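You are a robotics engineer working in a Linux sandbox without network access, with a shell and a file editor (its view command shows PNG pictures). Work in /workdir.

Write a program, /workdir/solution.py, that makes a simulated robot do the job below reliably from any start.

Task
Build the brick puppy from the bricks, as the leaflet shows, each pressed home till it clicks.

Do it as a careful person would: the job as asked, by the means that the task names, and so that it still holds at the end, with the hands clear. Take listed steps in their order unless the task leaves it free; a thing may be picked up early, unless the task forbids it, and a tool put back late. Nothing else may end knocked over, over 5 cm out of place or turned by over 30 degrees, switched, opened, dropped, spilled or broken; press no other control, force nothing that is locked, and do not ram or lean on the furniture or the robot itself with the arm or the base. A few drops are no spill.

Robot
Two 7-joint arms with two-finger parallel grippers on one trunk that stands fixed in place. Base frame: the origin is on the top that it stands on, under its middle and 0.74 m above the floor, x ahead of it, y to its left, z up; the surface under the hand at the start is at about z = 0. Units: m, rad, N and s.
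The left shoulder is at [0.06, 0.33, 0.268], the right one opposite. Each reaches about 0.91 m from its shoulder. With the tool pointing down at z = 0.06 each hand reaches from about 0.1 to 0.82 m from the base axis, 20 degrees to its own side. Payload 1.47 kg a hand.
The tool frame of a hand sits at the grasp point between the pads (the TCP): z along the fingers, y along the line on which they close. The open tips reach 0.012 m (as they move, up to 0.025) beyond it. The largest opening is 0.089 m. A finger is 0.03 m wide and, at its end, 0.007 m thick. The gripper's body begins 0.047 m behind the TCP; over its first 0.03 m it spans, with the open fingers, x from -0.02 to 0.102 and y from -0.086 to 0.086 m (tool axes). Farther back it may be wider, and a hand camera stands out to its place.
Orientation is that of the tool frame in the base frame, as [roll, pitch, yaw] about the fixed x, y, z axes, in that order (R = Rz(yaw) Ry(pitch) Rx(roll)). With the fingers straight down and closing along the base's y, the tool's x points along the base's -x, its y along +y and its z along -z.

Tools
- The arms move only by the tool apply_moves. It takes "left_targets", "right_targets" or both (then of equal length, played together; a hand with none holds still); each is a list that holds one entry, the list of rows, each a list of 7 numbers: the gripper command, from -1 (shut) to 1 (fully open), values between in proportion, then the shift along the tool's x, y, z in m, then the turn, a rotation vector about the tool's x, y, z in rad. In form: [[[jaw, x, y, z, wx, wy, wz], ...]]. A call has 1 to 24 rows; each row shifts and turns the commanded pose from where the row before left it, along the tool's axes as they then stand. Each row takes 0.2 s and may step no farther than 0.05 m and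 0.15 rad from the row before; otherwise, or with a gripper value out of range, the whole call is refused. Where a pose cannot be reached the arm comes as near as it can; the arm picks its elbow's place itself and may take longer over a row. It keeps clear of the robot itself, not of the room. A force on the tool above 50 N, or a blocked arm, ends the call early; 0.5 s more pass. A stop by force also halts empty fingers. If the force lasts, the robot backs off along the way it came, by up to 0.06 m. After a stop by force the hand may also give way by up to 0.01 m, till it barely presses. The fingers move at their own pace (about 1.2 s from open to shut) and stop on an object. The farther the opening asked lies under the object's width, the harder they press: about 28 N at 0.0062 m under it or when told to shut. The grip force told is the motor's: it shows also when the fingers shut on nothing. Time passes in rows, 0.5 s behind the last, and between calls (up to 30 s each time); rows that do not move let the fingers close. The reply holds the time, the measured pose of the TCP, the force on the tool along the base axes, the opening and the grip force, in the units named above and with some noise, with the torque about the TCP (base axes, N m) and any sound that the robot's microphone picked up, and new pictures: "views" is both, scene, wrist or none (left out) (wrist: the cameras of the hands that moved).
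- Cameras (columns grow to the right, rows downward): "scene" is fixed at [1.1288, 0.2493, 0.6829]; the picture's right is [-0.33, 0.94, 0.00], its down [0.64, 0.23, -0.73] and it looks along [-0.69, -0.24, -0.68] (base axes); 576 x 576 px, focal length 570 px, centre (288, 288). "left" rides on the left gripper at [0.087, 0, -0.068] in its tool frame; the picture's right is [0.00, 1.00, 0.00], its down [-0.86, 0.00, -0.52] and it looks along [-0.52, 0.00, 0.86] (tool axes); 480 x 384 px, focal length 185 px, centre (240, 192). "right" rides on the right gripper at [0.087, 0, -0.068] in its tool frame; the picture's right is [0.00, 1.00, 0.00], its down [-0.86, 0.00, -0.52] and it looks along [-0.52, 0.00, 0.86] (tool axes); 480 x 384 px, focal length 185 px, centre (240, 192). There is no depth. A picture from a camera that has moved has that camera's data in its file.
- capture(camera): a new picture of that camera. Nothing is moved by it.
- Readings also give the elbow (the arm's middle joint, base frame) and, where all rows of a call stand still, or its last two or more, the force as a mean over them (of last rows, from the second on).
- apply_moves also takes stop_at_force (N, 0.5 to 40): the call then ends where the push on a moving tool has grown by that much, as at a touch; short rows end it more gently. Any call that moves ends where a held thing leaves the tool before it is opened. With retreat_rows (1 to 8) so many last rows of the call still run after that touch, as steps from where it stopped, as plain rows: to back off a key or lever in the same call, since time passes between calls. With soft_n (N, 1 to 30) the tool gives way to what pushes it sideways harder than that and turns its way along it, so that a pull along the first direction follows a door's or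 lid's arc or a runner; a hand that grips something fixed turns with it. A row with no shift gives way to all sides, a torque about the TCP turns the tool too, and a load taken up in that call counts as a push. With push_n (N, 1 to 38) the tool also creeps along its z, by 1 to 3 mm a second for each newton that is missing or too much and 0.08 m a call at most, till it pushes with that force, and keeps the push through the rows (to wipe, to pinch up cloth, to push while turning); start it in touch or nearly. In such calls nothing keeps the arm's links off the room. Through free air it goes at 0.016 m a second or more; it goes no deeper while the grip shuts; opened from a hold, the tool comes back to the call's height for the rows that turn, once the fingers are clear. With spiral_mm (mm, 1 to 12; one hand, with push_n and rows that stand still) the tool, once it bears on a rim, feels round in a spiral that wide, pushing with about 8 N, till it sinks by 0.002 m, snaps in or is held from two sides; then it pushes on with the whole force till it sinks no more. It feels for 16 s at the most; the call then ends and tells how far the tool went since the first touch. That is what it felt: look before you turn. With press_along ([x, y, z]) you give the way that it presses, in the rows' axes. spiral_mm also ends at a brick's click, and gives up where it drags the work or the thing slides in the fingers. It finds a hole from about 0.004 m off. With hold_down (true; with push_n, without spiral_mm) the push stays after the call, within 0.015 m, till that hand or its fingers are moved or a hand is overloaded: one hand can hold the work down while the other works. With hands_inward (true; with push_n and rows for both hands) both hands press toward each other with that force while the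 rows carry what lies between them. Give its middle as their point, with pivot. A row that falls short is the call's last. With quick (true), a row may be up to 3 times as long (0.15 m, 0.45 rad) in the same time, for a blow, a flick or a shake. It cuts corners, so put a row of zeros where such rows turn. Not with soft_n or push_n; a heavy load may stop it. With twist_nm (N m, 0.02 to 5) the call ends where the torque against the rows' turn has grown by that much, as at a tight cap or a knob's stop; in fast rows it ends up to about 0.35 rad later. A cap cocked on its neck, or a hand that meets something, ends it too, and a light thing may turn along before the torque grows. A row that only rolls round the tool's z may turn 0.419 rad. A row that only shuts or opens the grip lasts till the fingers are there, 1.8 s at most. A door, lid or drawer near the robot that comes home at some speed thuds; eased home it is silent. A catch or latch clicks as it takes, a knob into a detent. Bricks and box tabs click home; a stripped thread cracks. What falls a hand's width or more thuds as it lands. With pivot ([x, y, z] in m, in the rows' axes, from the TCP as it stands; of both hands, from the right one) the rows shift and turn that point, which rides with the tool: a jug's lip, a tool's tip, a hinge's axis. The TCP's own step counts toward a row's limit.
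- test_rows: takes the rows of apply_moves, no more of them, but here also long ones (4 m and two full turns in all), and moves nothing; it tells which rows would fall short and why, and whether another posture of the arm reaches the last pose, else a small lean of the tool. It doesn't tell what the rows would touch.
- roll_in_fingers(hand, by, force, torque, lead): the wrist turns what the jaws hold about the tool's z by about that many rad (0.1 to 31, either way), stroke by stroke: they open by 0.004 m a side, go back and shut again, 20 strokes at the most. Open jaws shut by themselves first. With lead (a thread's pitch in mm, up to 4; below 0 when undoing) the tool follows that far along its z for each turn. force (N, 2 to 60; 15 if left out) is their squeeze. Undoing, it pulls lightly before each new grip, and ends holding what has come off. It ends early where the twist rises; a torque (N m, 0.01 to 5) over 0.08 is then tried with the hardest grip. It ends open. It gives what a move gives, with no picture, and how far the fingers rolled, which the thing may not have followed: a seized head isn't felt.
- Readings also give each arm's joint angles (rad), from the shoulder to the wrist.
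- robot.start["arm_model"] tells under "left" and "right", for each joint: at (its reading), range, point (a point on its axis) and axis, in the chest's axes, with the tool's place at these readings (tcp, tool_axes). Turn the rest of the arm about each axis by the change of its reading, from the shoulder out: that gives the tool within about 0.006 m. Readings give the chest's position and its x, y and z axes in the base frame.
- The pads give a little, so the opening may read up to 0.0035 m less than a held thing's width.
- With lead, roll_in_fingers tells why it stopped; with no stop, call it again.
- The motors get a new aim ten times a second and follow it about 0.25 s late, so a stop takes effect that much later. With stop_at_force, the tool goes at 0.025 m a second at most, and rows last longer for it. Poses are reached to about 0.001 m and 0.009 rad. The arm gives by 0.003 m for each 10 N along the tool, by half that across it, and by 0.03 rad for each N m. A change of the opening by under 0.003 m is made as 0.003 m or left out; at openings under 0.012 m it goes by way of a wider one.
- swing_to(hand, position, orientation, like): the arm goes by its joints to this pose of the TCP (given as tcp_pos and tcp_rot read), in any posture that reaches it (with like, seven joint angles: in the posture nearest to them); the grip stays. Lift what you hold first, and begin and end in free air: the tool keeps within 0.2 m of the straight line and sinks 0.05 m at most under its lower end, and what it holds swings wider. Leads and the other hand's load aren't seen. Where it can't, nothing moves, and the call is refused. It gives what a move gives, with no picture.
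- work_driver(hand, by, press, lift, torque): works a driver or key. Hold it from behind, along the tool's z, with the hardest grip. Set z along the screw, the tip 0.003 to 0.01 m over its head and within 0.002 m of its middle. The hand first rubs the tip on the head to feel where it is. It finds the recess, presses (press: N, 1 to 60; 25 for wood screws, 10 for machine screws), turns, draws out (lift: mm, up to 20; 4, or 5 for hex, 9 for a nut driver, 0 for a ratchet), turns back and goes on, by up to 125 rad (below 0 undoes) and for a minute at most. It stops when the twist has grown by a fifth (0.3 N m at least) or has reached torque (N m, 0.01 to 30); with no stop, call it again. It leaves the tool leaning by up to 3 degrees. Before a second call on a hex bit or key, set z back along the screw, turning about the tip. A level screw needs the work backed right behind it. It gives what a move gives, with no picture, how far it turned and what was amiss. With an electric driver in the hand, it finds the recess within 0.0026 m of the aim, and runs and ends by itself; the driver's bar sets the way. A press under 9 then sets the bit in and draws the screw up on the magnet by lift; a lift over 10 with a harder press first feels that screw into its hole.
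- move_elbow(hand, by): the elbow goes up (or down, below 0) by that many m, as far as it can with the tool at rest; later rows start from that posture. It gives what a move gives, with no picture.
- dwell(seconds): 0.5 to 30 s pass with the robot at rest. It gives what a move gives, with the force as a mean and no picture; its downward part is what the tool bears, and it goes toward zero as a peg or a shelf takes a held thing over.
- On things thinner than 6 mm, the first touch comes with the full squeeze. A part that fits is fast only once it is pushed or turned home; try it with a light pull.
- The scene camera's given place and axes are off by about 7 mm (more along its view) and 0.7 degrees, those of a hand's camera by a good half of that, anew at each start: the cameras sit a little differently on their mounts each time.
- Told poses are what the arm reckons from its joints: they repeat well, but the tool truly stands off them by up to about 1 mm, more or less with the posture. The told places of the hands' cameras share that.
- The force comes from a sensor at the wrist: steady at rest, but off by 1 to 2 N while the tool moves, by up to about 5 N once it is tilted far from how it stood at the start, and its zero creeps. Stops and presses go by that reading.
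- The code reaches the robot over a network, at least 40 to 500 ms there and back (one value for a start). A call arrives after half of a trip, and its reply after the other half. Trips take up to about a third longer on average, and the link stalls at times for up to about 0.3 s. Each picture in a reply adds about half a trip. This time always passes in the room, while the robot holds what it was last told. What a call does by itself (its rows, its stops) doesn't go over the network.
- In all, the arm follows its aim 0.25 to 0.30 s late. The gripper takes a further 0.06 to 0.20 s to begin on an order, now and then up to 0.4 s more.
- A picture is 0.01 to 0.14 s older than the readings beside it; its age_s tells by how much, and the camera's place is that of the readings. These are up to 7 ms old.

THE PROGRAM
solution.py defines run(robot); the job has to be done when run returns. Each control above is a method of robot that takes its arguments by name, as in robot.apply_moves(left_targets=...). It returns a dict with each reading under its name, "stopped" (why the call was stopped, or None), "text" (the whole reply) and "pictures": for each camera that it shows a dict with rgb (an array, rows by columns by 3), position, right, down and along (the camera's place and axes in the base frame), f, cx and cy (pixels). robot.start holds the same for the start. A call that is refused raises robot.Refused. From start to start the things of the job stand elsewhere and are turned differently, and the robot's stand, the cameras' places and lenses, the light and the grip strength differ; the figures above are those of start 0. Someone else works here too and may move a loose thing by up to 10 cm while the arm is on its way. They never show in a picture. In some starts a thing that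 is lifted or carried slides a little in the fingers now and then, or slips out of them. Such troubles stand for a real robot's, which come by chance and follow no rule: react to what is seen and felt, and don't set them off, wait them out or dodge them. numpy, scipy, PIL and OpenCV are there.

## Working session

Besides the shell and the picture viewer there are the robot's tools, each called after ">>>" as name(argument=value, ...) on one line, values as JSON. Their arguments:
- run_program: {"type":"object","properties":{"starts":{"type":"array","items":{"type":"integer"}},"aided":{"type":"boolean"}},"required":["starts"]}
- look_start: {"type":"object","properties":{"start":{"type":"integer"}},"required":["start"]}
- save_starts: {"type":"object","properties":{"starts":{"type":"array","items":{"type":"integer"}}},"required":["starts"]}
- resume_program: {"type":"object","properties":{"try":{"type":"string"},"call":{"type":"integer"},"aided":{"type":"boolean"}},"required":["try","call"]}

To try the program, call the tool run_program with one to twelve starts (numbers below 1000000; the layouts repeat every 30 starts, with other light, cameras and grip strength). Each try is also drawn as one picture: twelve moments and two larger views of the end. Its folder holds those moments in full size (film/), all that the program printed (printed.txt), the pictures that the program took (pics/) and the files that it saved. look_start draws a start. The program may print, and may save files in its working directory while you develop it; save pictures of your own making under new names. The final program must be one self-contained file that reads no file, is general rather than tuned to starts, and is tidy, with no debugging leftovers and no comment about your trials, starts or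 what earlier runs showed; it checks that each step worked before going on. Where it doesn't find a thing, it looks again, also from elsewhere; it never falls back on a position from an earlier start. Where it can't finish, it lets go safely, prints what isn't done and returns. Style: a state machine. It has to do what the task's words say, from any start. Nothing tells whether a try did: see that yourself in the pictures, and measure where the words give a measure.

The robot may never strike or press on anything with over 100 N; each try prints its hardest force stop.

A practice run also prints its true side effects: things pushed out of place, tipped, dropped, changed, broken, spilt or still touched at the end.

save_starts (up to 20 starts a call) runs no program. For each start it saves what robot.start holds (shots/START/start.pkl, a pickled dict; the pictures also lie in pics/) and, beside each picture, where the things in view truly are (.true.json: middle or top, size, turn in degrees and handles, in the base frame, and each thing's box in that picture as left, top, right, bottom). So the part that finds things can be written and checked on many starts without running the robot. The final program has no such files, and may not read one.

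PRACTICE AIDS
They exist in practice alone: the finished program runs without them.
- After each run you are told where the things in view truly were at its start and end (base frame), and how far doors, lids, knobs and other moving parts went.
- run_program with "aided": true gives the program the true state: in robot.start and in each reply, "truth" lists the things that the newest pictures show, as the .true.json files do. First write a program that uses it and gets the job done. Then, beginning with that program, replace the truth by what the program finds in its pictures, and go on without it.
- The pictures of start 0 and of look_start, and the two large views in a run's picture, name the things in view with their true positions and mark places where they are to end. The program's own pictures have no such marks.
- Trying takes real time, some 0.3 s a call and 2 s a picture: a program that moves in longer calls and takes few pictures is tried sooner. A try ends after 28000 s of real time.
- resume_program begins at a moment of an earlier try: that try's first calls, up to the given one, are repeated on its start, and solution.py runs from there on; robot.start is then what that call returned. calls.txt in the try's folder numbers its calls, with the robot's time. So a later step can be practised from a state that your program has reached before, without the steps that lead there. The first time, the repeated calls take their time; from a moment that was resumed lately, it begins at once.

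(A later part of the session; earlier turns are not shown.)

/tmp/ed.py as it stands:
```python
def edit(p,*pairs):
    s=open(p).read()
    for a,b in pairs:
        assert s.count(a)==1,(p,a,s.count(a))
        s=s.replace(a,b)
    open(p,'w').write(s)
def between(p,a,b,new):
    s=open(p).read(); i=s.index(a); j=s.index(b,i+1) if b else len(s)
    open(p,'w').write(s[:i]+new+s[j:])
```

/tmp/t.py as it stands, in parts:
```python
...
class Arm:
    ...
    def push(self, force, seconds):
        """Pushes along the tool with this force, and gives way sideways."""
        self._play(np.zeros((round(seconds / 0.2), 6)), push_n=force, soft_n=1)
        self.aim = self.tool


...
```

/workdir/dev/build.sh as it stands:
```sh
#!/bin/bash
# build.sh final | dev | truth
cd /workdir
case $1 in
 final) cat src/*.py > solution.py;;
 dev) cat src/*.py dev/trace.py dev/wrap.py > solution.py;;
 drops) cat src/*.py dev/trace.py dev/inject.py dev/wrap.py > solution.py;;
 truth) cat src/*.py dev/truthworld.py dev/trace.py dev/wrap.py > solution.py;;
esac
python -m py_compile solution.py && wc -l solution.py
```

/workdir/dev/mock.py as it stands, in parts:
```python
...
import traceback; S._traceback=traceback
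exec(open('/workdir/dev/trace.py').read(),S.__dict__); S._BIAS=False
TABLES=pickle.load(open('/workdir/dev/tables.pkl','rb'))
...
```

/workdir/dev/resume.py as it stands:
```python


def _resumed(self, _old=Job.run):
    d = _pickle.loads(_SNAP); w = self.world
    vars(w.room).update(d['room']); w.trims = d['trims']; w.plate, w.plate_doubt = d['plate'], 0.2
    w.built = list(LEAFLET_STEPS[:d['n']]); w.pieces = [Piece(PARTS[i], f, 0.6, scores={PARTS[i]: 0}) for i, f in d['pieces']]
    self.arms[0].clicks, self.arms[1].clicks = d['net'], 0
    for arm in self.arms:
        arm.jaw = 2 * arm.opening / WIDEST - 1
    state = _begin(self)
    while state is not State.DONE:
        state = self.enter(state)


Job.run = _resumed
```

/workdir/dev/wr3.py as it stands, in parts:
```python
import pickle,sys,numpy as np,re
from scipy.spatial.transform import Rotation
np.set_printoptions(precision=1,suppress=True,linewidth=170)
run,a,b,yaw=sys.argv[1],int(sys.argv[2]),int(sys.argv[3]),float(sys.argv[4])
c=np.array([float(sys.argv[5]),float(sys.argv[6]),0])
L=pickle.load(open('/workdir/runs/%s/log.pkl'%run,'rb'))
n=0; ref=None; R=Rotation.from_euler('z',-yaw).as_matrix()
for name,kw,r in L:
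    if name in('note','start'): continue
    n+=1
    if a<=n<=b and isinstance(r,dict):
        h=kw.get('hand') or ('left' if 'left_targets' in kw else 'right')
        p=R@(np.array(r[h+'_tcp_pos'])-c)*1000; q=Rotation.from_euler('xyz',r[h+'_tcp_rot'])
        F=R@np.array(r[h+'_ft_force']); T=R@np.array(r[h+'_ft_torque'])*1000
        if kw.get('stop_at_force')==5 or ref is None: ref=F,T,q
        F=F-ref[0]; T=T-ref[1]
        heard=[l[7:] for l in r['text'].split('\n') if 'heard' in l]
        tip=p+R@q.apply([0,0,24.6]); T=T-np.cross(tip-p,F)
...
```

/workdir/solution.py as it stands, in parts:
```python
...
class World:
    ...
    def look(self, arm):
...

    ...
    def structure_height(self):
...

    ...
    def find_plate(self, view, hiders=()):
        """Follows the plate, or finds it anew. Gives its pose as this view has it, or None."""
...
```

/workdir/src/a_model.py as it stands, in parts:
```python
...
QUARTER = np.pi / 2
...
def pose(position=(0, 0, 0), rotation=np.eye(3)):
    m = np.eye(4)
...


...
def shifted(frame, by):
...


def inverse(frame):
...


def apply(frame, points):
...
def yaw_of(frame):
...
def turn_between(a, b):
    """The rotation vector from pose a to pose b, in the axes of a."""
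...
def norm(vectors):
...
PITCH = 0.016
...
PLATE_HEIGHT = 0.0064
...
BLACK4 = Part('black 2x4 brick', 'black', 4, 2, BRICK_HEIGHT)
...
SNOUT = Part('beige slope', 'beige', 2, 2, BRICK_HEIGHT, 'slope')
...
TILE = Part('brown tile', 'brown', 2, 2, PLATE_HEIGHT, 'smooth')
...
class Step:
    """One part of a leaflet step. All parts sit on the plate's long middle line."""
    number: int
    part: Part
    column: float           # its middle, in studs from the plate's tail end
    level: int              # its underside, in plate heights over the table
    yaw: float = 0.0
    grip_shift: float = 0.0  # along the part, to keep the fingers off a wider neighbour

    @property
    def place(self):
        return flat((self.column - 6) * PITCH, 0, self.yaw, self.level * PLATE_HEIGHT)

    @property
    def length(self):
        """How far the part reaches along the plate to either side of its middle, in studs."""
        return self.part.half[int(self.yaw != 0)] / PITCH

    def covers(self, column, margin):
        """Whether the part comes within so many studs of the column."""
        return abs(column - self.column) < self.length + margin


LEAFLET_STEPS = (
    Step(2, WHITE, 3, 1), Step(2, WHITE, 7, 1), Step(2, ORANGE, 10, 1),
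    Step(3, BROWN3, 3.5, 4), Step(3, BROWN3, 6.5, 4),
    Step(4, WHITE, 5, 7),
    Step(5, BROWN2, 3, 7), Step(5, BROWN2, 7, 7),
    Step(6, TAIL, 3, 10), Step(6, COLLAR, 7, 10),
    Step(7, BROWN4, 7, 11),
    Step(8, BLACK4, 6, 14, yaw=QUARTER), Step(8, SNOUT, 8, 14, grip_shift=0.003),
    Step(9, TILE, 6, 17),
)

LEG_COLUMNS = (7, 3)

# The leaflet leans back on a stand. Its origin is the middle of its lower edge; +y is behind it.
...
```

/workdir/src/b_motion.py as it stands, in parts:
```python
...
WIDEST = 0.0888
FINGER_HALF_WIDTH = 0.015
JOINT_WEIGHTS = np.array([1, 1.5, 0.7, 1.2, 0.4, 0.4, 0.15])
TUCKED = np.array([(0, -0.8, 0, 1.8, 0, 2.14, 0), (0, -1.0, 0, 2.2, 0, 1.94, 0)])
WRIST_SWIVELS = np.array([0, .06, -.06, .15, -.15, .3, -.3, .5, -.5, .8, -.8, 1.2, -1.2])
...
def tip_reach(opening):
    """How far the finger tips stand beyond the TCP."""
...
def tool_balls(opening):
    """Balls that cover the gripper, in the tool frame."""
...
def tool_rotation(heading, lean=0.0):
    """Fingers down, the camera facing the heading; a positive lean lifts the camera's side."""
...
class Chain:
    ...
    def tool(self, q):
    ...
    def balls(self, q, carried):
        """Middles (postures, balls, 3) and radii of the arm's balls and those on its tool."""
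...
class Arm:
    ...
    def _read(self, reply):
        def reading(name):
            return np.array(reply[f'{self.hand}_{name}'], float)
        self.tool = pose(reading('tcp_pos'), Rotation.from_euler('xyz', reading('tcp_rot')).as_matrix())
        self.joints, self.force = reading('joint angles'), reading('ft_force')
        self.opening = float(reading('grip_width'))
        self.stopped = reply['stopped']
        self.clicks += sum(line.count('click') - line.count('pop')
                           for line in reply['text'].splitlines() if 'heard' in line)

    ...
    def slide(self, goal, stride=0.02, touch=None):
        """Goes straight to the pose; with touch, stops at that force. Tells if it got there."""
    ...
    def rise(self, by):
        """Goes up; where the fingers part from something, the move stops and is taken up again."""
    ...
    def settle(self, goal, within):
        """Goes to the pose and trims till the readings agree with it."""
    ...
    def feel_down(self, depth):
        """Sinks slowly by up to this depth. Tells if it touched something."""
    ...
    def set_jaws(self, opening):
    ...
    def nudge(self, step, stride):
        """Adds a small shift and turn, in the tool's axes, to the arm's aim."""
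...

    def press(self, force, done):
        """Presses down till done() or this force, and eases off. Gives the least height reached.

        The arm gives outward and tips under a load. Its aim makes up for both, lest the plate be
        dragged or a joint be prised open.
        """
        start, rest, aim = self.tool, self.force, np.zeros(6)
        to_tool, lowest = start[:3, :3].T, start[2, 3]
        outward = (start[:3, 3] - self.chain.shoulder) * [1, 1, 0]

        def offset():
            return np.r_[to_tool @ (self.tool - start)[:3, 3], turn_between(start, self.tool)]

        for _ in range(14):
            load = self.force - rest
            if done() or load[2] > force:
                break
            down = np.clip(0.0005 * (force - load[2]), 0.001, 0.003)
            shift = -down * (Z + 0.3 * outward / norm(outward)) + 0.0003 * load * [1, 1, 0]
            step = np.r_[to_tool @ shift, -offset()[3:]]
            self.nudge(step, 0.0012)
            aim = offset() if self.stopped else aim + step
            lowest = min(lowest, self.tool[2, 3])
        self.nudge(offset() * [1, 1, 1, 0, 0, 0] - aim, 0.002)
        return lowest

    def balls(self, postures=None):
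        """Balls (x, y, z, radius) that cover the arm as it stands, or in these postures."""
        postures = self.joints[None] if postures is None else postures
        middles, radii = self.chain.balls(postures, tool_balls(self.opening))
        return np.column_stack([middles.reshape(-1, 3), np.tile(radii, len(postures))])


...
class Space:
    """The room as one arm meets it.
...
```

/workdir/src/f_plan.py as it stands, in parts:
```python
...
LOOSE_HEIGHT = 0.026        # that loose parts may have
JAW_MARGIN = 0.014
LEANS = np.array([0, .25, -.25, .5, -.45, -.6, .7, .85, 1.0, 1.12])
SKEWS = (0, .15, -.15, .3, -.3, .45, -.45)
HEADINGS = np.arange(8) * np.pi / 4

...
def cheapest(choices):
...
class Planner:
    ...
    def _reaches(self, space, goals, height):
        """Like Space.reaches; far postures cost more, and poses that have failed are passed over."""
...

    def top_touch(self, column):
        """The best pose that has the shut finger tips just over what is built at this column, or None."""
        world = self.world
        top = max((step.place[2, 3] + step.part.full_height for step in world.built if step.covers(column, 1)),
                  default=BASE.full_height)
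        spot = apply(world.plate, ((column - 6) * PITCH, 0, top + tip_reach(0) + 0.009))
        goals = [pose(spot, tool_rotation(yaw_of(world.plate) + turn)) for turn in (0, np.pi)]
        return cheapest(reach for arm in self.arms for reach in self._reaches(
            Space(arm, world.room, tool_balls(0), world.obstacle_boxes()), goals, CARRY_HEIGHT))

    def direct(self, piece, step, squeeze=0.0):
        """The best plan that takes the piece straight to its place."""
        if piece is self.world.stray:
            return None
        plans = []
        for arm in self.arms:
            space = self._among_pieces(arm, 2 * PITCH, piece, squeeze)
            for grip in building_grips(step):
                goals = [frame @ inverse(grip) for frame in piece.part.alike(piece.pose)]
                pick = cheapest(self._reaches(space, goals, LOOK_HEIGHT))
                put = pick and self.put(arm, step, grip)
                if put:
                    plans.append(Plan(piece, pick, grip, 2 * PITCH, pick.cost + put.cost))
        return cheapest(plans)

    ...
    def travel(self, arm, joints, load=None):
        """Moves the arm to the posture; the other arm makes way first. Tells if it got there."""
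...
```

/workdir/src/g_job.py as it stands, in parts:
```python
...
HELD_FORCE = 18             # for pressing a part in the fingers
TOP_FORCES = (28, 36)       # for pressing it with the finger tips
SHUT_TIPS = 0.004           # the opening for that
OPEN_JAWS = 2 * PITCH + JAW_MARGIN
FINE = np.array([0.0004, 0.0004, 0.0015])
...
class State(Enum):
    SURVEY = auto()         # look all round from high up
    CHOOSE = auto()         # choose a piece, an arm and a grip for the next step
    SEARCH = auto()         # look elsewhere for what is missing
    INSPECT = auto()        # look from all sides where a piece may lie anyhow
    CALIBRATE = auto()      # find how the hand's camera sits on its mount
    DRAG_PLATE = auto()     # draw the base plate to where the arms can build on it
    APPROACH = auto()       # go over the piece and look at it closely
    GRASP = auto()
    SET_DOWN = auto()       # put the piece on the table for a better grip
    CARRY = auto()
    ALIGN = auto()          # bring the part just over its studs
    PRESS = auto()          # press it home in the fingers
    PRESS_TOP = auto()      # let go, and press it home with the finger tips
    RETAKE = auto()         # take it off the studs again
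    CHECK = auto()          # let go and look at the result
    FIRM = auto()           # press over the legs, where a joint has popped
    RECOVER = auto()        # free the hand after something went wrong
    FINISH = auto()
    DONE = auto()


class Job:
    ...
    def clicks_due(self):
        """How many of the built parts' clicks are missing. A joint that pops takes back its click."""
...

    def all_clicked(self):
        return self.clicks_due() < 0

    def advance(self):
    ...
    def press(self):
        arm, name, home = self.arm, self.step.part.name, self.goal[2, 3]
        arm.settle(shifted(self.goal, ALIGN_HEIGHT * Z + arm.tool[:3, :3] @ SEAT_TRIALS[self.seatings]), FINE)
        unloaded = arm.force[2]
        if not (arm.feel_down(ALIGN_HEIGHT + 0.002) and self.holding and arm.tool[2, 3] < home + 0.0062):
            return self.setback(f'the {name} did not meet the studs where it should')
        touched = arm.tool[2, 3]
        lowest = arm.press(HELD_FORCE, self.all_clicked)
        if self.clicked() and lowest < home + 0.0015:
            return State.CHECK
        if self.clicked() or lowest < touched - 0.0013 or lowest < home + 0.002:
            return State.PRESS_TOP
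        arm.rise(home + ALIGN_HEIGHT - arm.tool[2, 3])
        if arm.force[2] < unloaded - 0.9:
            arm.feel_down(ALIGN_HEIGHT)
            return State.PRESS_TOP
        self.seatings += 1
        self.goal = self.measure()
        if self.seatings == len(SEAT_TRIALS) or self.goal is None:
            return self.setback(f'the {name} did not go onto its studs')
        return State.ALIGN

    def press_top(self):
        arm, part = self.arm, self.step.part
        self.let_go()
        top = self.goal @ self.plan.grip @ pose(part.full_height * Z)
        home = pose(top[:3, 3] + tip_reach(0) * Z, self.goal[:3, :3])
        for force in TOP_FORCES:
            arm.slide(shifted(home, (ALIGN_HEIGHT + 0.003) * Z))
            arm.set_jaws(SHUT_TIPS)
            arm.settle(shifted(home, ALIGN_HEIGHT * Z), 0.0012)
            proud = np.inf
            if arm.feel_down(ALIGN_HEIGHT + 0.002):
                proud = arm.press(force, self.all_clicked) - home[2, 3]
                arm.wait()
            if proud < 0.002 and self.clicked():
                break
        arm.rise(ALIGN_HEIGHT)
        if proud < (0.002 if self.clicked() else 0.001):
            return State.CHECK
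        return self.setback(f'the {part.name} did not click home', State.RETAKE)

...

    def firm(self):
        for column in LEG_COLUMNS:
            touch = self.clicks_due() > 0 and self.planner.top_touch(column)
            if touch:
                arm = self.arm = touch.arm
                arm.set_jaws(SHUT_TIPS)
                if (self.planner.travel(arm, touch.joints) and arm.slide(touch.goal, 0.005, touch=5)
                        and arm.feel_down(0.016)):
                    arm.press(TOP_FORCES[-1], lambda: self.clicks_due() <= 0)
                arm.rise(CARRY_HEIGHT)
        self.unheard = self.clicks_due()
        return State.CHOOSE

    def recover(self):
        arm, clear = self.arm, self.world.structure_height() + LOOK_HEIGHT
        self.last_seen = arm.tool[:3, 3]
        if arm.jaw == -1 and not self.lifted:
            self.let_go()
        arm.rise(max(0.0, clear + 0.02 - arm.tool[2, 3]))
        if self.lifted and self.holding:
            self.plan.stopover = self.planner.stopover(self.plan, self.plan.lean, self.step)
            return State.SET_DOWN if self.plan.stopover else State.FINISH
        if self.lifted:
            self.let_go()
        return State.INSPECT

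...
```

```bash
cd /workdir; cat > /tmp/e1.py <<'E'
import sys; sys.path.insert(0,'/workdir/dev')
from ed import *
between('/workdir/src/b_motion.py','    def press(self, force, done):','    def balls(self, postures=None):','''    def press(self, force, done, slant=np.zeros(3)):
        """Presses down till done() or this force, and eases off. Gives the least height reached.

        The arm gives outward and tips under a load. Its aim makes up for both, lest the plate be
        dragged or a joint be prised open. The slant is the sideways push for each newton of load.
        """
        start, rest, rest_torque, aim = self.tool, self.force, self.torque, np.zeros(6)
        to_tool, lowest = start[:3, :3].T, start[2, 3]
        outward = (start[:3, 3] - self.chain.shoulder) * [1, 1, 0]

        def offset():
            return np.r_[to_tool @ (self.tool - start)[:3, 3], turn_between(start, self.tool)]

        for _ in range(14):
            load = self.force - rest
            if done() or load[2] > force:
                break
            down = np.clip(0.0005 * (force - load[2]), 0.001, 0.003)
            sideways = load * [1, 1, 0] + slant * (load[2] + down / GIVE_ALONG)
            shift = GIVE_ACROSS * sideways - down * (Z + 0.3 * outward / norm(outward))
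            step = np.r_[to_tool @ shift, GIVE_ROUND * to_tool @ (self.torque - rest_torque) - offset()[3:]]
            self.nudge(step, 0.0012)
            aim = offset() if self.stopped else aim + step
            lowest = min(lowest, self.tool[2, 3])
        self.nudge(offset() - aim + np.r_[0.004 * to_tool @ slant, 0, 0, 0], 0.002)
        return lowest

''')
edit('/workdir/src/b_motion.py',("""        self.joints, self.force = reading('joint angles'), reading('ft_force')
""","""        self.joints, self.force, self.torque = map(reading, ('joint angles', 'ft_force', 'ft_torque'))
"""),("FINGER_HALF_WIDTH = 0.015\n","FINGER_HALF_WIDTH = 0.015\nGIVE_ALONG, GIVE_ACROSS, GIVE_ROUND = 0.0003, 0.0002, 0.03     # of the tool, for each N or N m\n"))
edit('/workdir/src/a_model.py',("""keep the fingers off a wider neighbour
""","""keep the fingers off a wider neighbour
    slant: float = 0.0      # of the push along the plate, to lead it into the leg under the part
"""),("""    Step(8, BLACK4, 6, 14, yaw=QUARTER), Step(8, SNOUT, 8, 14, grip_shift=0.003),
    Step(9, TILE, 6, 17),
)

LEG_COLUMNS = (7, 3)
""","""    Step(8, BLACK4, 6, 14, yaw=QUARTER, slant=0.12), Step(8, SNOUT, 8, 14, grip_shift=0.003, slant=-0.12),
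    Step(9, TILE, 6, 17, slant=0.12),
)
BRIDGE = LEAFLET_STEPS[5]   # the brick that joins the front and the back
"""))
between('/workdir/src/f_plan.py','    def top_touch(self, column):','    def direct(self','''    def _touch(self, column, top, heading, opening):
        """The best pose that has the finger tips just over this height at a column of the plate, or None."""
        world = self.world
        spot = apply(world.plate, ((column - 6) * PITCH, 0, top + tip_reach(opening) + 0.009))
        goals = [pose(spot, tool_rotation(yaw_of(world.plate) + heading + turn)) for turn in (0, np.pi)]
        height = world.structure_height() + 0.025 - top
        return cheapest(reach for arm in self.arms if arm.hand in world.trims
                        for reach in self._reaches(Space(arm, world.room, tool_balls(opening)), goals, height))

    def firming_touches(self):
        """Ways to press on what is built: each a pose or None, the jaws' opening and the force.

        The shut tips press over the legs and on the snout. Only one finger of the open jaws gets at the bridge.
        """
        built = self.world.built
        for column in (7, BRIDGE.column, 3, 8.2):
            tops = [step.top for step in built if step.covers(column, 1)]
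            if column == BRIDGE.column and BRIDGE in built:
                yield self._touch(column - 0.2 + ASTRIDE / 2 / PITCH, BRIDGE.top, QUARTER, ASTRIDE), ASTRIDE, 9
            elif column != BRIDGE.column and tops:
                yield self._touch(column, max(tops), 0, SHUT_TIPS), SHUT_TIPS, 20

''')
edit('/workdir/src/f_plan.py',("JAW_MARGIN = 0.014\n","JAW_MARGIN = 0.014\nSHUT_TIPS = 0.004           # the opening for pressing with the finger tips\nASTRIDE = 0.075             # the opening that spans the puppy's head\n"))
edit('/workdir/src/a_model.py',('''    @property
    def length(self):''','''    @property
    def top(self):
        return self.level * PLATE_HEIGHT + self.part.full_height

    @property
    def length(self):'''))
edit('/workdir/src/g_job.py',("SHUT_TIPS = 0.004           # the opening for that\n",""),
("        lowest = arm.press(HELD_FORCE, self.all_clicked)\n","        lowest = self.push(HELD_FORCE)\n"),
("arm.press(force, self.all_clicked) - home[2, 3]","self.push(force) - home[2, 3]"),
('''    def all_clicked(self):
        return self.clicks_due() < 0
''','''    def push(self, force):
        """Presses the step's part till no click is missing. Gives the least height of the tool."""
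        return self.arm.press(force, lambda: self.clicks_due() < 0, self.step.slant * self.world.plate[:3, 0])
'''),("# press over the legs, where a joint has popped","# press on what is built, where a joint has popped"))
between('/workdir/src/g_job.py','    def firm(self):','    def recover(self):','''    def firm(self):
        touches = self.planner.firming_touches() if self.clicks_due() > 0 else ()
        for touch, opening, force in touches:
            if not touch:
                continue
            arm = self.arm = touch.arm
            on_plate = inverse(self.world.plate) @ touch.goal
            arm.set_jaws(opening)
            if self.planner.travel(arm, touch.joints):
                self.world.find_plate(self.world.look(arm))
                goal = self.world.plate @ on_plate
                arm.settle(shifted(goal, touch.hover[:3, 3] - touch.goal[:3, 3]), 0.001)
                if arm.slide(goal, 0.005, touch=4) and arm.feel_down(0.013):
                    arm.press(force, lambda: self.clicks_due() <= 0)
                arm.rise(touch.hover[2, 3] - arm.tool[2, 3])
            if self.clicks_due() <= 0:
                break
        self.unheard = self.clicks_due()
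        return State.CHOOSE

''')
E
python /tmp/e1.py
cat > dev/begin.py <<'E'


def _begin(self):
    return State.FIRM
E
cat src/*.py dev/trace.py dev/snap_data.py dev/resume.py dev/begin.py dev/wrap.py > solution.py; python -m py_compile solution.py; grep -n "LEG_COL\|all_clicked\|top_touch" src/*.py dev/*.py | grep -v snap_data
```

```text
(no output)
```

>>> resume_program(try="018_start103", call=698)

```text
start 103: the program ran to its end; ended at 1264 s after 26 calls; force stops 0; side effects: none; picture: runs/023_start103/film.png
truly, at the start (base frame, m): green base plate middle [0.544, -0.13, 0.005], turned -131.0 degrees; white two-by-two brick middle [0.864, -0.005, 0.012], turned 153.0 degrees; white two-by-two brick middle [0.14, 0.128, 0.012], turned 75.0 degrees; orange two-by-two brick middle [0.452, 0.121, 0.012], turned 53.0 degrees; brown two-by-three brick middle [0.401, 0.043, 0.012], turned 169.0 degrees; brown two-by-three brick middle [0.282, -0.142, 0.012], turned 88.0 degrees; white two-by-two brick middle [0.746, 0.175, 0.012], turned -111.0 degrees; brown two-by-two brick middle [0.375, -0.056, 0.012], turned 141.0 degrees; brown two-by-two brick middle [0.582, 0.093, 0.012], turned -1.0 degrees; white two-by-two sloped brick middle [0.216, -0.046, 0.012], turned 93.0 degrees; red two-by-two building plate middle [0.758, -0.153, 0.005], turned 151.0 degrees; brown two-by-four brick middle [0.708, -0.041, 0.012], turned 5.0 degrees; black two-by-four brick middle [0.835, 0.119, 0.012], turned 73.0 degrees; beige two-by-two sloped brick middle [0.703, 0.068, 0.012], turned -67.0 degrees; brown two-by-two building tile middle [0.795, -0.077, 0.003], turned 54.0 degrees; leaflet middle [0.456, -0.349, 0.133], turned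 179.0 degrees
truly, at the end (base frame, m): green base plate middle [0.538, -0.131, 0.005], turned -129.0 degrees; white two-by-two brick middle [0.528, -0.144, 0.057], turned 141.0 degrees; white two-by-two brick middle [0.548, -0.119, 0.018], turned 141.0 degrees; orange two-by-two brick middle [0.578, -0.082, 0.018], turned -39.0 degrees; brown two-by-three brick middle [0.513, -0.162, 0.037], turned -129.0 degrees; brown two-by-three brick middle [0.543, -0.125, 0.037], turned -129.0 degrees; white two-by-two brick middle [0.508, -0.169, 0.018], turned 51.0 degrees; brown two-by-two brick middle [0.508, -0.169, 0.057], turned 141.0 degrees; brown two-by-two brick middle [0.548, -0.119, 0.057], turned 141.0 degrees; white two-by-two sloped brick middle [0.508, -0.169, 0.076], turned 51.0 degrees; red two-by-two building plate middle [0.548, -0.119, 0.069], turned 51.0 degrees; brown two-by-four brick middle [0.548, -0.119, 0.082], turned -129.0 degrees; black two-by-four brick middle [0.538, -0.131, 0.101], turned -39.0 degrees; beige two-by-two sloped brick middle [0.558, -0.107, 0.102], turned 51.0 degrees; brown two-by-two building tile middle [0.538, -0.131, 0.112], turned -39.0 degrees; leaflet middle [0.456, -0.349, 0.133], turned 179.0 degrees
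presses 00000000000000
The puppy is built.
real 75 s, cpu 1 s
```

```bash
cd /workdir; python dev/wr3.py 023_start103 3 26 0.8945 0.5380 -0.1312 | cut -c1-120; cat dev/mock.py | head -80
```

```text
3 l tip [ 16.9  -0.1 149.6] r [0. 0. 0.] F [0. 0. 0.] load at [0. 0.] w 3.6
4 l tip [ 17.1   0.2 123.6] r [0. 0. 0.] F [ 0.2  0.  -0.4] load at [0. 0.] w 3.6
5 l tip [ 17.   -0.5 115. ] r [-0.  1. -0.] F [ 0.3 -0.   0.6] load at [0. 0.] w 0.0
6 l tip [ 17.2   0.2 115.1] r [-6.  1.  0.] F [ 0.  -1.1  2.3] load at [0. 0.] w 0.0
7 l tip [ 17.1   0.2 115. ] r [-4.  3.  0.] F [ 0.3 -0.   5.9] load at [-2. 14.] w 0.0
8 l tip [ 17.1   0.1 114.9] r [-1. -2.  0.] F [0.2 0.8 9.7] load at [1. 3.] w 0.0
9 l tip [ 17.1   0.2 114.7] r [-0. 10.  0.] F [ 0.1  0.3 12.3] load at [ 8. -1.] w 0.0
10 l tip [ 17.1   0.1 114.7] r [-11.   5.   0.] F [-0.2  0.5 15.8] load at [10.  2.] w 0.0
11 l tip [ 17.1   0.3 114.7] r [-3.  3.  2.] F [ 0.1 -0.8 17.5] load at [7. 4.] w 0.0
12 l tip [ 17.    0.2 114.6] r [-7.  1.  2.] F [ 0.9 -1.7 19.4] load at [8. 4.] w 0.0
13 l tip [ 17.1   0.3 114.6] r [ 1.  5. -5.] F [-0.1 -1.2 20.5] load at [8. 3.] w 0.0
14 l tip [ 17.2   0.2 114.4] r [1. 8. 3.] F [ 0.7  0.1 22.5] load at [11.  0.] w 0.0
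15 l tip [ 17.3   0.3 115.2] r [3. 6. 3.] F [0.3 0.3 0.5] load at [0. 0.] w 0.0
16 l tip [ 16.9   0.7 149.2] r [-4.  7.  3.] F [ 0.4  0.  -0.1] load at [0. 0.] w 4.0
17 l tip [ 16.9   0.8 149. ] r [-2.  7.  3.] F [ 0.2 -0.1 -0.3] load at [0. 0.] w 4.0
18 l tip [ 16.9   0.1 149.7] r [-2.  7.  3.] F [ 0.2 -0.1 -0.2] load at [0. 0.] w 75.2
19 l tip [ 19.1  -0.3 141.3] r [   2.    2. 1574.] F [ 0.   0.  -0.2] load at [0. 0.] w 75.2
20 l tip [ 19.   -0.4 141.3] r [   2.    2. 1572.] F [-0.1 -0.2 -0.3] load at [0. 0.] w 75.2
21 l tip [18.8 -0.1 69.4] r [   2.    2. 1572.] F [ 0.3 -0.  -0.2] load at [0. 0.] w 75.2
22 l tip [18.8 -0.3 61.1] r [   4.    4. 1572.] F [0.2 0.5 0.5] load at [0. 0.] w 75.2
23 l tip [19.   0.1 60.8] r [   2.    7. 1574.] F [ 0.4 -1.2  3. ] load at [0. 0.] w 75.6 click
24 l tip [18.9  0.4 61. ] r [   4.    4. 1572.] F [0.3 0.1 0.5] load at [0. 0.] w 75.6
25 l tip [ 19.1   0.8 141.8] r [   2.    2. 1572.] F [-0.2 -0.  -0.8] load at [0. 0.] w 75.2
26 l tip [ 19.4   1.4 201.1] r [   2.    2. 1572.] F [ 0.3  0.5 -0.8] load at [0. 0.] w 75.2
"""A kinematic stand-in for the robot, to exercise the planner and the state machine."""
from data import *
import time
S=load_src()
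notes=[]
S.note=lambda *a: notes.append(' '.join(map(str,a))); S._time=time
import traceback; S._traceback=traceback
exec(open('/workdir/dev/trace.py').read(),S.__dict__); S._BIAS=False
TABLES=pickle.load(open('/workdir/dev/tables.pkl','rb'))
R=S.Rotation
class Mock:
    class Refused(Exception): pass
    def __init__(s,i):
        s.start=shot(i%40 if i<40 else i%30); s.count=0; s.swings=0; s.path=0
        s.ch={h:S.Chain(h,s.start['arm_model'][h]['range']) for h in ('left','right')}
        s.q={h:np.array(s.start[h+'_joint angles']) for h in s.ch}; s.w={h:0.0888 for h in s.ch}; s.held={h:None for h in s.ch}
        s.things=[[getattr(S,NAMES[t['name']]),S.flat(*t['centre'][:2],np.radians(t['yaw']))] for t in layout(i) if t['name'] in NAMES]; s.heard=''; s.qlog=[]
        f,h,L=TABLES[i%30]; rng=np.random.default_rng(i); plate=[t for t in s.things if t[0] is S.BASE][0]
        if i>=40: s.things=[plate]
        for part in S.PARTS:
            while sum(t[0] is part for t in s.things)<sum(st.part is part for st in S.LEAFLET_STEPS):
                p=np.r_[rng.uniform(-0.06,0.86),rng.uniform(-0.7,0.74),0]; d=[S.norm(p[:2]-(0.06,y)) for y in (.33,-.33)]
                if (abs(S.apply(S.inverse(f),p)[:2])<(0.65,0.39)).all() and 0.11<min(d)<0.85 and S.norm(p)>0.095 and S.leaflet_gap(p,L)>0.04 and S.apply(S.inverse(L),p)[1]<0 and S.box_gap(p,*S.BASE.box(plate[1]))>0.04 and all(S.norm(p-t[1][:3,3])>0.06 for t in s.things) and S.norm(p-plate[1][:3,3])<0.5 and (p[0]>0.05 or S.norm(p)>0.15):
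                    s.things.append([part,S.flat(p[0],p[1],rng.uniform(-3.14,3.14))])
    def ik(s,h,T):
        q=s.q[h].copy()
        for _ in range(6):
            F=s.ch[h].tool(q); e=np.r_[T[:3,3]-F[:3,3],F[:3,:3]@S.turn_between(F,T)]
            if np.linalg.norm(e)<1e-5: break
            J=[]
            for k in range(7):
                G=s.ch[h].tool(q+1e-5*np.eye(7)[k]); J.append(np.r_[G[:3,3]-F[:3,3],F[:3,:3]@S.turn_between(F,G)]/1e-5)
            J=np.array(J).T; q=q+J.T@np.linalg.solve(J@J.T+1e-6*np.eye(6),e)
            q=q.clip(*s.ch[h].limits.T)
        s.q[h]=q
    def reply(s,stopped=None):
        r={'stopped':stopped,'text':s.heard,'pictures':{'left':1,'right':1}}; s.heard=''; s.count+=1
        for h in s.ch:
            T=s.ch[h].tool(s.q[h])
            if s.held[h]: s.held[h][0][1]=T@s.held[h][1]
            r.update({h+'_tcp_pos':T[:3,3],h+'_tcp_rot':R.from_matrix(T[:3,:3]).as_euler('xyz'),h+'_joint angles':s.q[h],h+'_ft_force':[0,0,0],h+'_grip_width':s.w[h]})
        return r
    def move_elbow(s,hand,by): return s.reply()
    def swing_to(s,hand,position,orientation,like):
        s.swings+=1; s.q[hand]=np.array(like); return s.reply()
    def apply_moves(s,views,stop_at_force=None,push_n=None,soft_n=None,**kw):
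        h=list(kw)[0].split('_')[0]; rows=np.array(kw[h+'_targets'][0]); T=s.ch[h].tool(s.q[h])
        assert len(rows)<=24 and S.norm(rows[:,1:4]).max()<=0.05 and S.norm(rows[:,4:]).max()<=0.15, rows
        want=(rows[0,0]+1)/2*0.0888
        if s.held[h]:
            if want>s.w[h]:
                t=s.held[h][0]; s.held[h]=None; s.w[h]=want
                if S.box_gap(t[1][:3,3]*[1,1,0],*S.BASE.box([f for p,f in s.things if p is S.BASE][0]))>0.01: t[1]=S.flat(*t[1][:2,3],S.yaw_of(t[1]))
        elif want==0:
            tip=S.apply(T,(0,0,0.02)); t=min(s.things[1:] if s.things[0][0] is S.BASE else [t for t in s.things if t[0] is not S.BASE],key=lambda t:S.norm(t[1][:3,3]-tip))
            if S.norm(t[1][:3,3]-tip)<0.03: s.held[h]=(t,S.inverse(T)@t[1]); s.w[h]=np.ptp(S.apply(t[1],t[0].corners)@T[:3,1])
            else: s.w[h]=0
        else: s.w[h]=want
        if not stop_at_force and len(rows)==3 and 0.0029<rows[:,3].sum()<0.0031 and sys._getframe(4).f_code.co_name=='press':
            s.heard='heard: click'
        if sys._getframe(4).f_code.co_name=='drag_plate' and S.norm(rows[0,1:3])>0.002:
            for t in s.things:
                if t[0] is S.BASE or t[1][2,3]>0.004: t[1]=S.shifted(t[1],T[:3,:3]@rows[:,1:4].sum(0))
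            print('drag',T[:3,:3]@rows[:,1:4].sum(0))
        for k,row in enumerate(rows):
            T=T@S.twist(row[1:])
            if stop_at_force==3 and k==6: s.ik(h,T); return s.reply('stopped')
        s.ik(h,T); return s.reply()
class MockWorld(S.World):
    def look(self,arm):
        m=arm.robot; v=type('V',(),{})(); arm.picture(); v.tool=arm.tool; m.pics=getattr(m,'pics',0)+1
        v.truth=[(p,f.copy(),{'tilt':0}) for p,f in m.things]; return v
    def survey(self,views):
        f,h,L=TABLES[self.arms[0].robot.layout]; r=self.room
        back=f[:2,1]@f[:2,3]+h[1]; h=np.array([0.7,0.44]); r.table=(f,h); r.leaflet=L
        r.walls=[(f[:2,1],back-0.005),(f[:2,0],f[:2,0]@f[:2,3]+0.82),(-f[:2,0],-f[:2,0]@f[:2,3]+0.82)]
        self.scan(views[0]); return True
    def scan(self,view):
        self.find_plate(view); self.pieces=[S.Piece(p,S.shifted(f,-f[2,3]*S.Z),.1,True,{p:0}) for p,f,t in view.truth if p is not S.BASE and f[2,3]<0.004]
    def find_plate(self,view,hiders=()):
```

```bash
cd /workdir; sed -n '80,200p' dev/mock.py; sed -i "s/h+'_ft_force':\[0,0,0\],/h+'_ft_force':[0,0,0],h+'_ft_torque':[0,0,0],/" dev/mock.py; sed -i 's/S.Piece(p,S.shifted(f,-f\[2,3\]\*S.Z),.1,True,{p:0})/S.Piece(p,S.shifted(f,-f[2,3]*S.Z),.1,True,False,{p:0})/' dev/mock.py; export OMP_NUM_THREADS=1; timeout 550 python dev/mock.py 0 21 44 2>&1 | tail -20
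```

```text
    def find_plate(self,view,hiders=()):
        f=[f for p,f,t in view.truth if p is S.BASE][0]; self.plate,self.plate_doubt=f,.1; return f
    def inspect(self,views,part,near): self.scan(views[0])
    def calibrate(self,hand,views): self.trims[hand]=np.eye(4); return True
    def gripped(self,view,piece,frame): return S.inverse(view.tool)@self.held(view,piece.part,S.inverse(view.tool)@frame)
    def held(self,view,part,grip):
        g=view.tool@grip; near=[f for p,f,t in view.truth if p is part and S.norm(f[:3,3]-g[:3,3])<.02]
        return min(part.alike(near[0]),key=lambda f:S.norm(S.turn_between(f,g))) if near else None
    def confirm(self,view,step): return True
S.World=MockWorld
if __name__=='__main__':
    for i in map(int,sys.argv[1:]):
        notes.clear(); m=Mock(i); m.layout=i%30; t=time.time()
        job=S.Job(m); job.run()
        st=[n for n in notes if n.startswith('STATE')]
        print(i,'built',len(job.world.built),'calls',m.count,'swings',m.swings,'pics',m.pics,'cal',list(job.world.trims),'approaches',sum('APPROACH' in n for n in st),[n.split(' cpu')[0][12:]+n[-5:] for n in st if 'RELAY' in n],'%.0f s'%(time.time()-t),flush=True)
        open(f'/tmp/mock{i}.txt','w').write('\n'.join(notes))
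presses 11111111111111
The puppy is built, but 14 of its parts were not heard to click.
0 built 14 calls 2152 swings 139 pics 140 cal ['left', 'right'] approaches 15 ['11 black 2x4 brick-0.60'] 15 s
drag [ 0.   -0.14  0.  ]
presses 22222222222222
The puppy is built, but 14 of its parts were not heard to click.
21 built 14 calls 2177 swings 155 pics 144 cal ['right', 'left'] approaches 15 ['5 white 2x2 brick-0.25'] 28 s
presses 33333333333333
The puppy is built, but 14 of its parts were not heard to click.
44 built 14 calls 2155 swings 133 pics 141 cal ['right'] approaches 16 ['1 white 2x2 brick-0.45', '5 white 2x2 brick-0.60'] 25 s
```

```bash
cd /workdir; sed -i "s/sys._getframe(4).f_code.co_name=='press':/sys._getframe(4).f_code.co_name=='push':/" dev/mock.py; export OMP_NUM_THREADS=1; timeout 550 python dev/mock.py 3 27 2>&1 | tail; bash dev/build.sh dev
```

```text
presses 11111111111111
The puppy is built.
3 built 14 calls 428 swings 105 pics 106 cal ['left', 'right'] approaches 18 ['5 white 2x2 brick-0.25', '7 brown 2x2 brick-0.60', '10 brown 2x4 brick-0.45', '12 beige slope-0.25'] 15 s
drag [ 0.07 -0.   -0.  ]
presses 22222222222222
The puppy is built.
27 built 14 calls 416 swings 111 pics 100 cal ['right', 'left'] approaches 16 ['4 brown 2x3 brick-0.45', '8 white slope-0.60'] 13 s
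2480 solution.py
```

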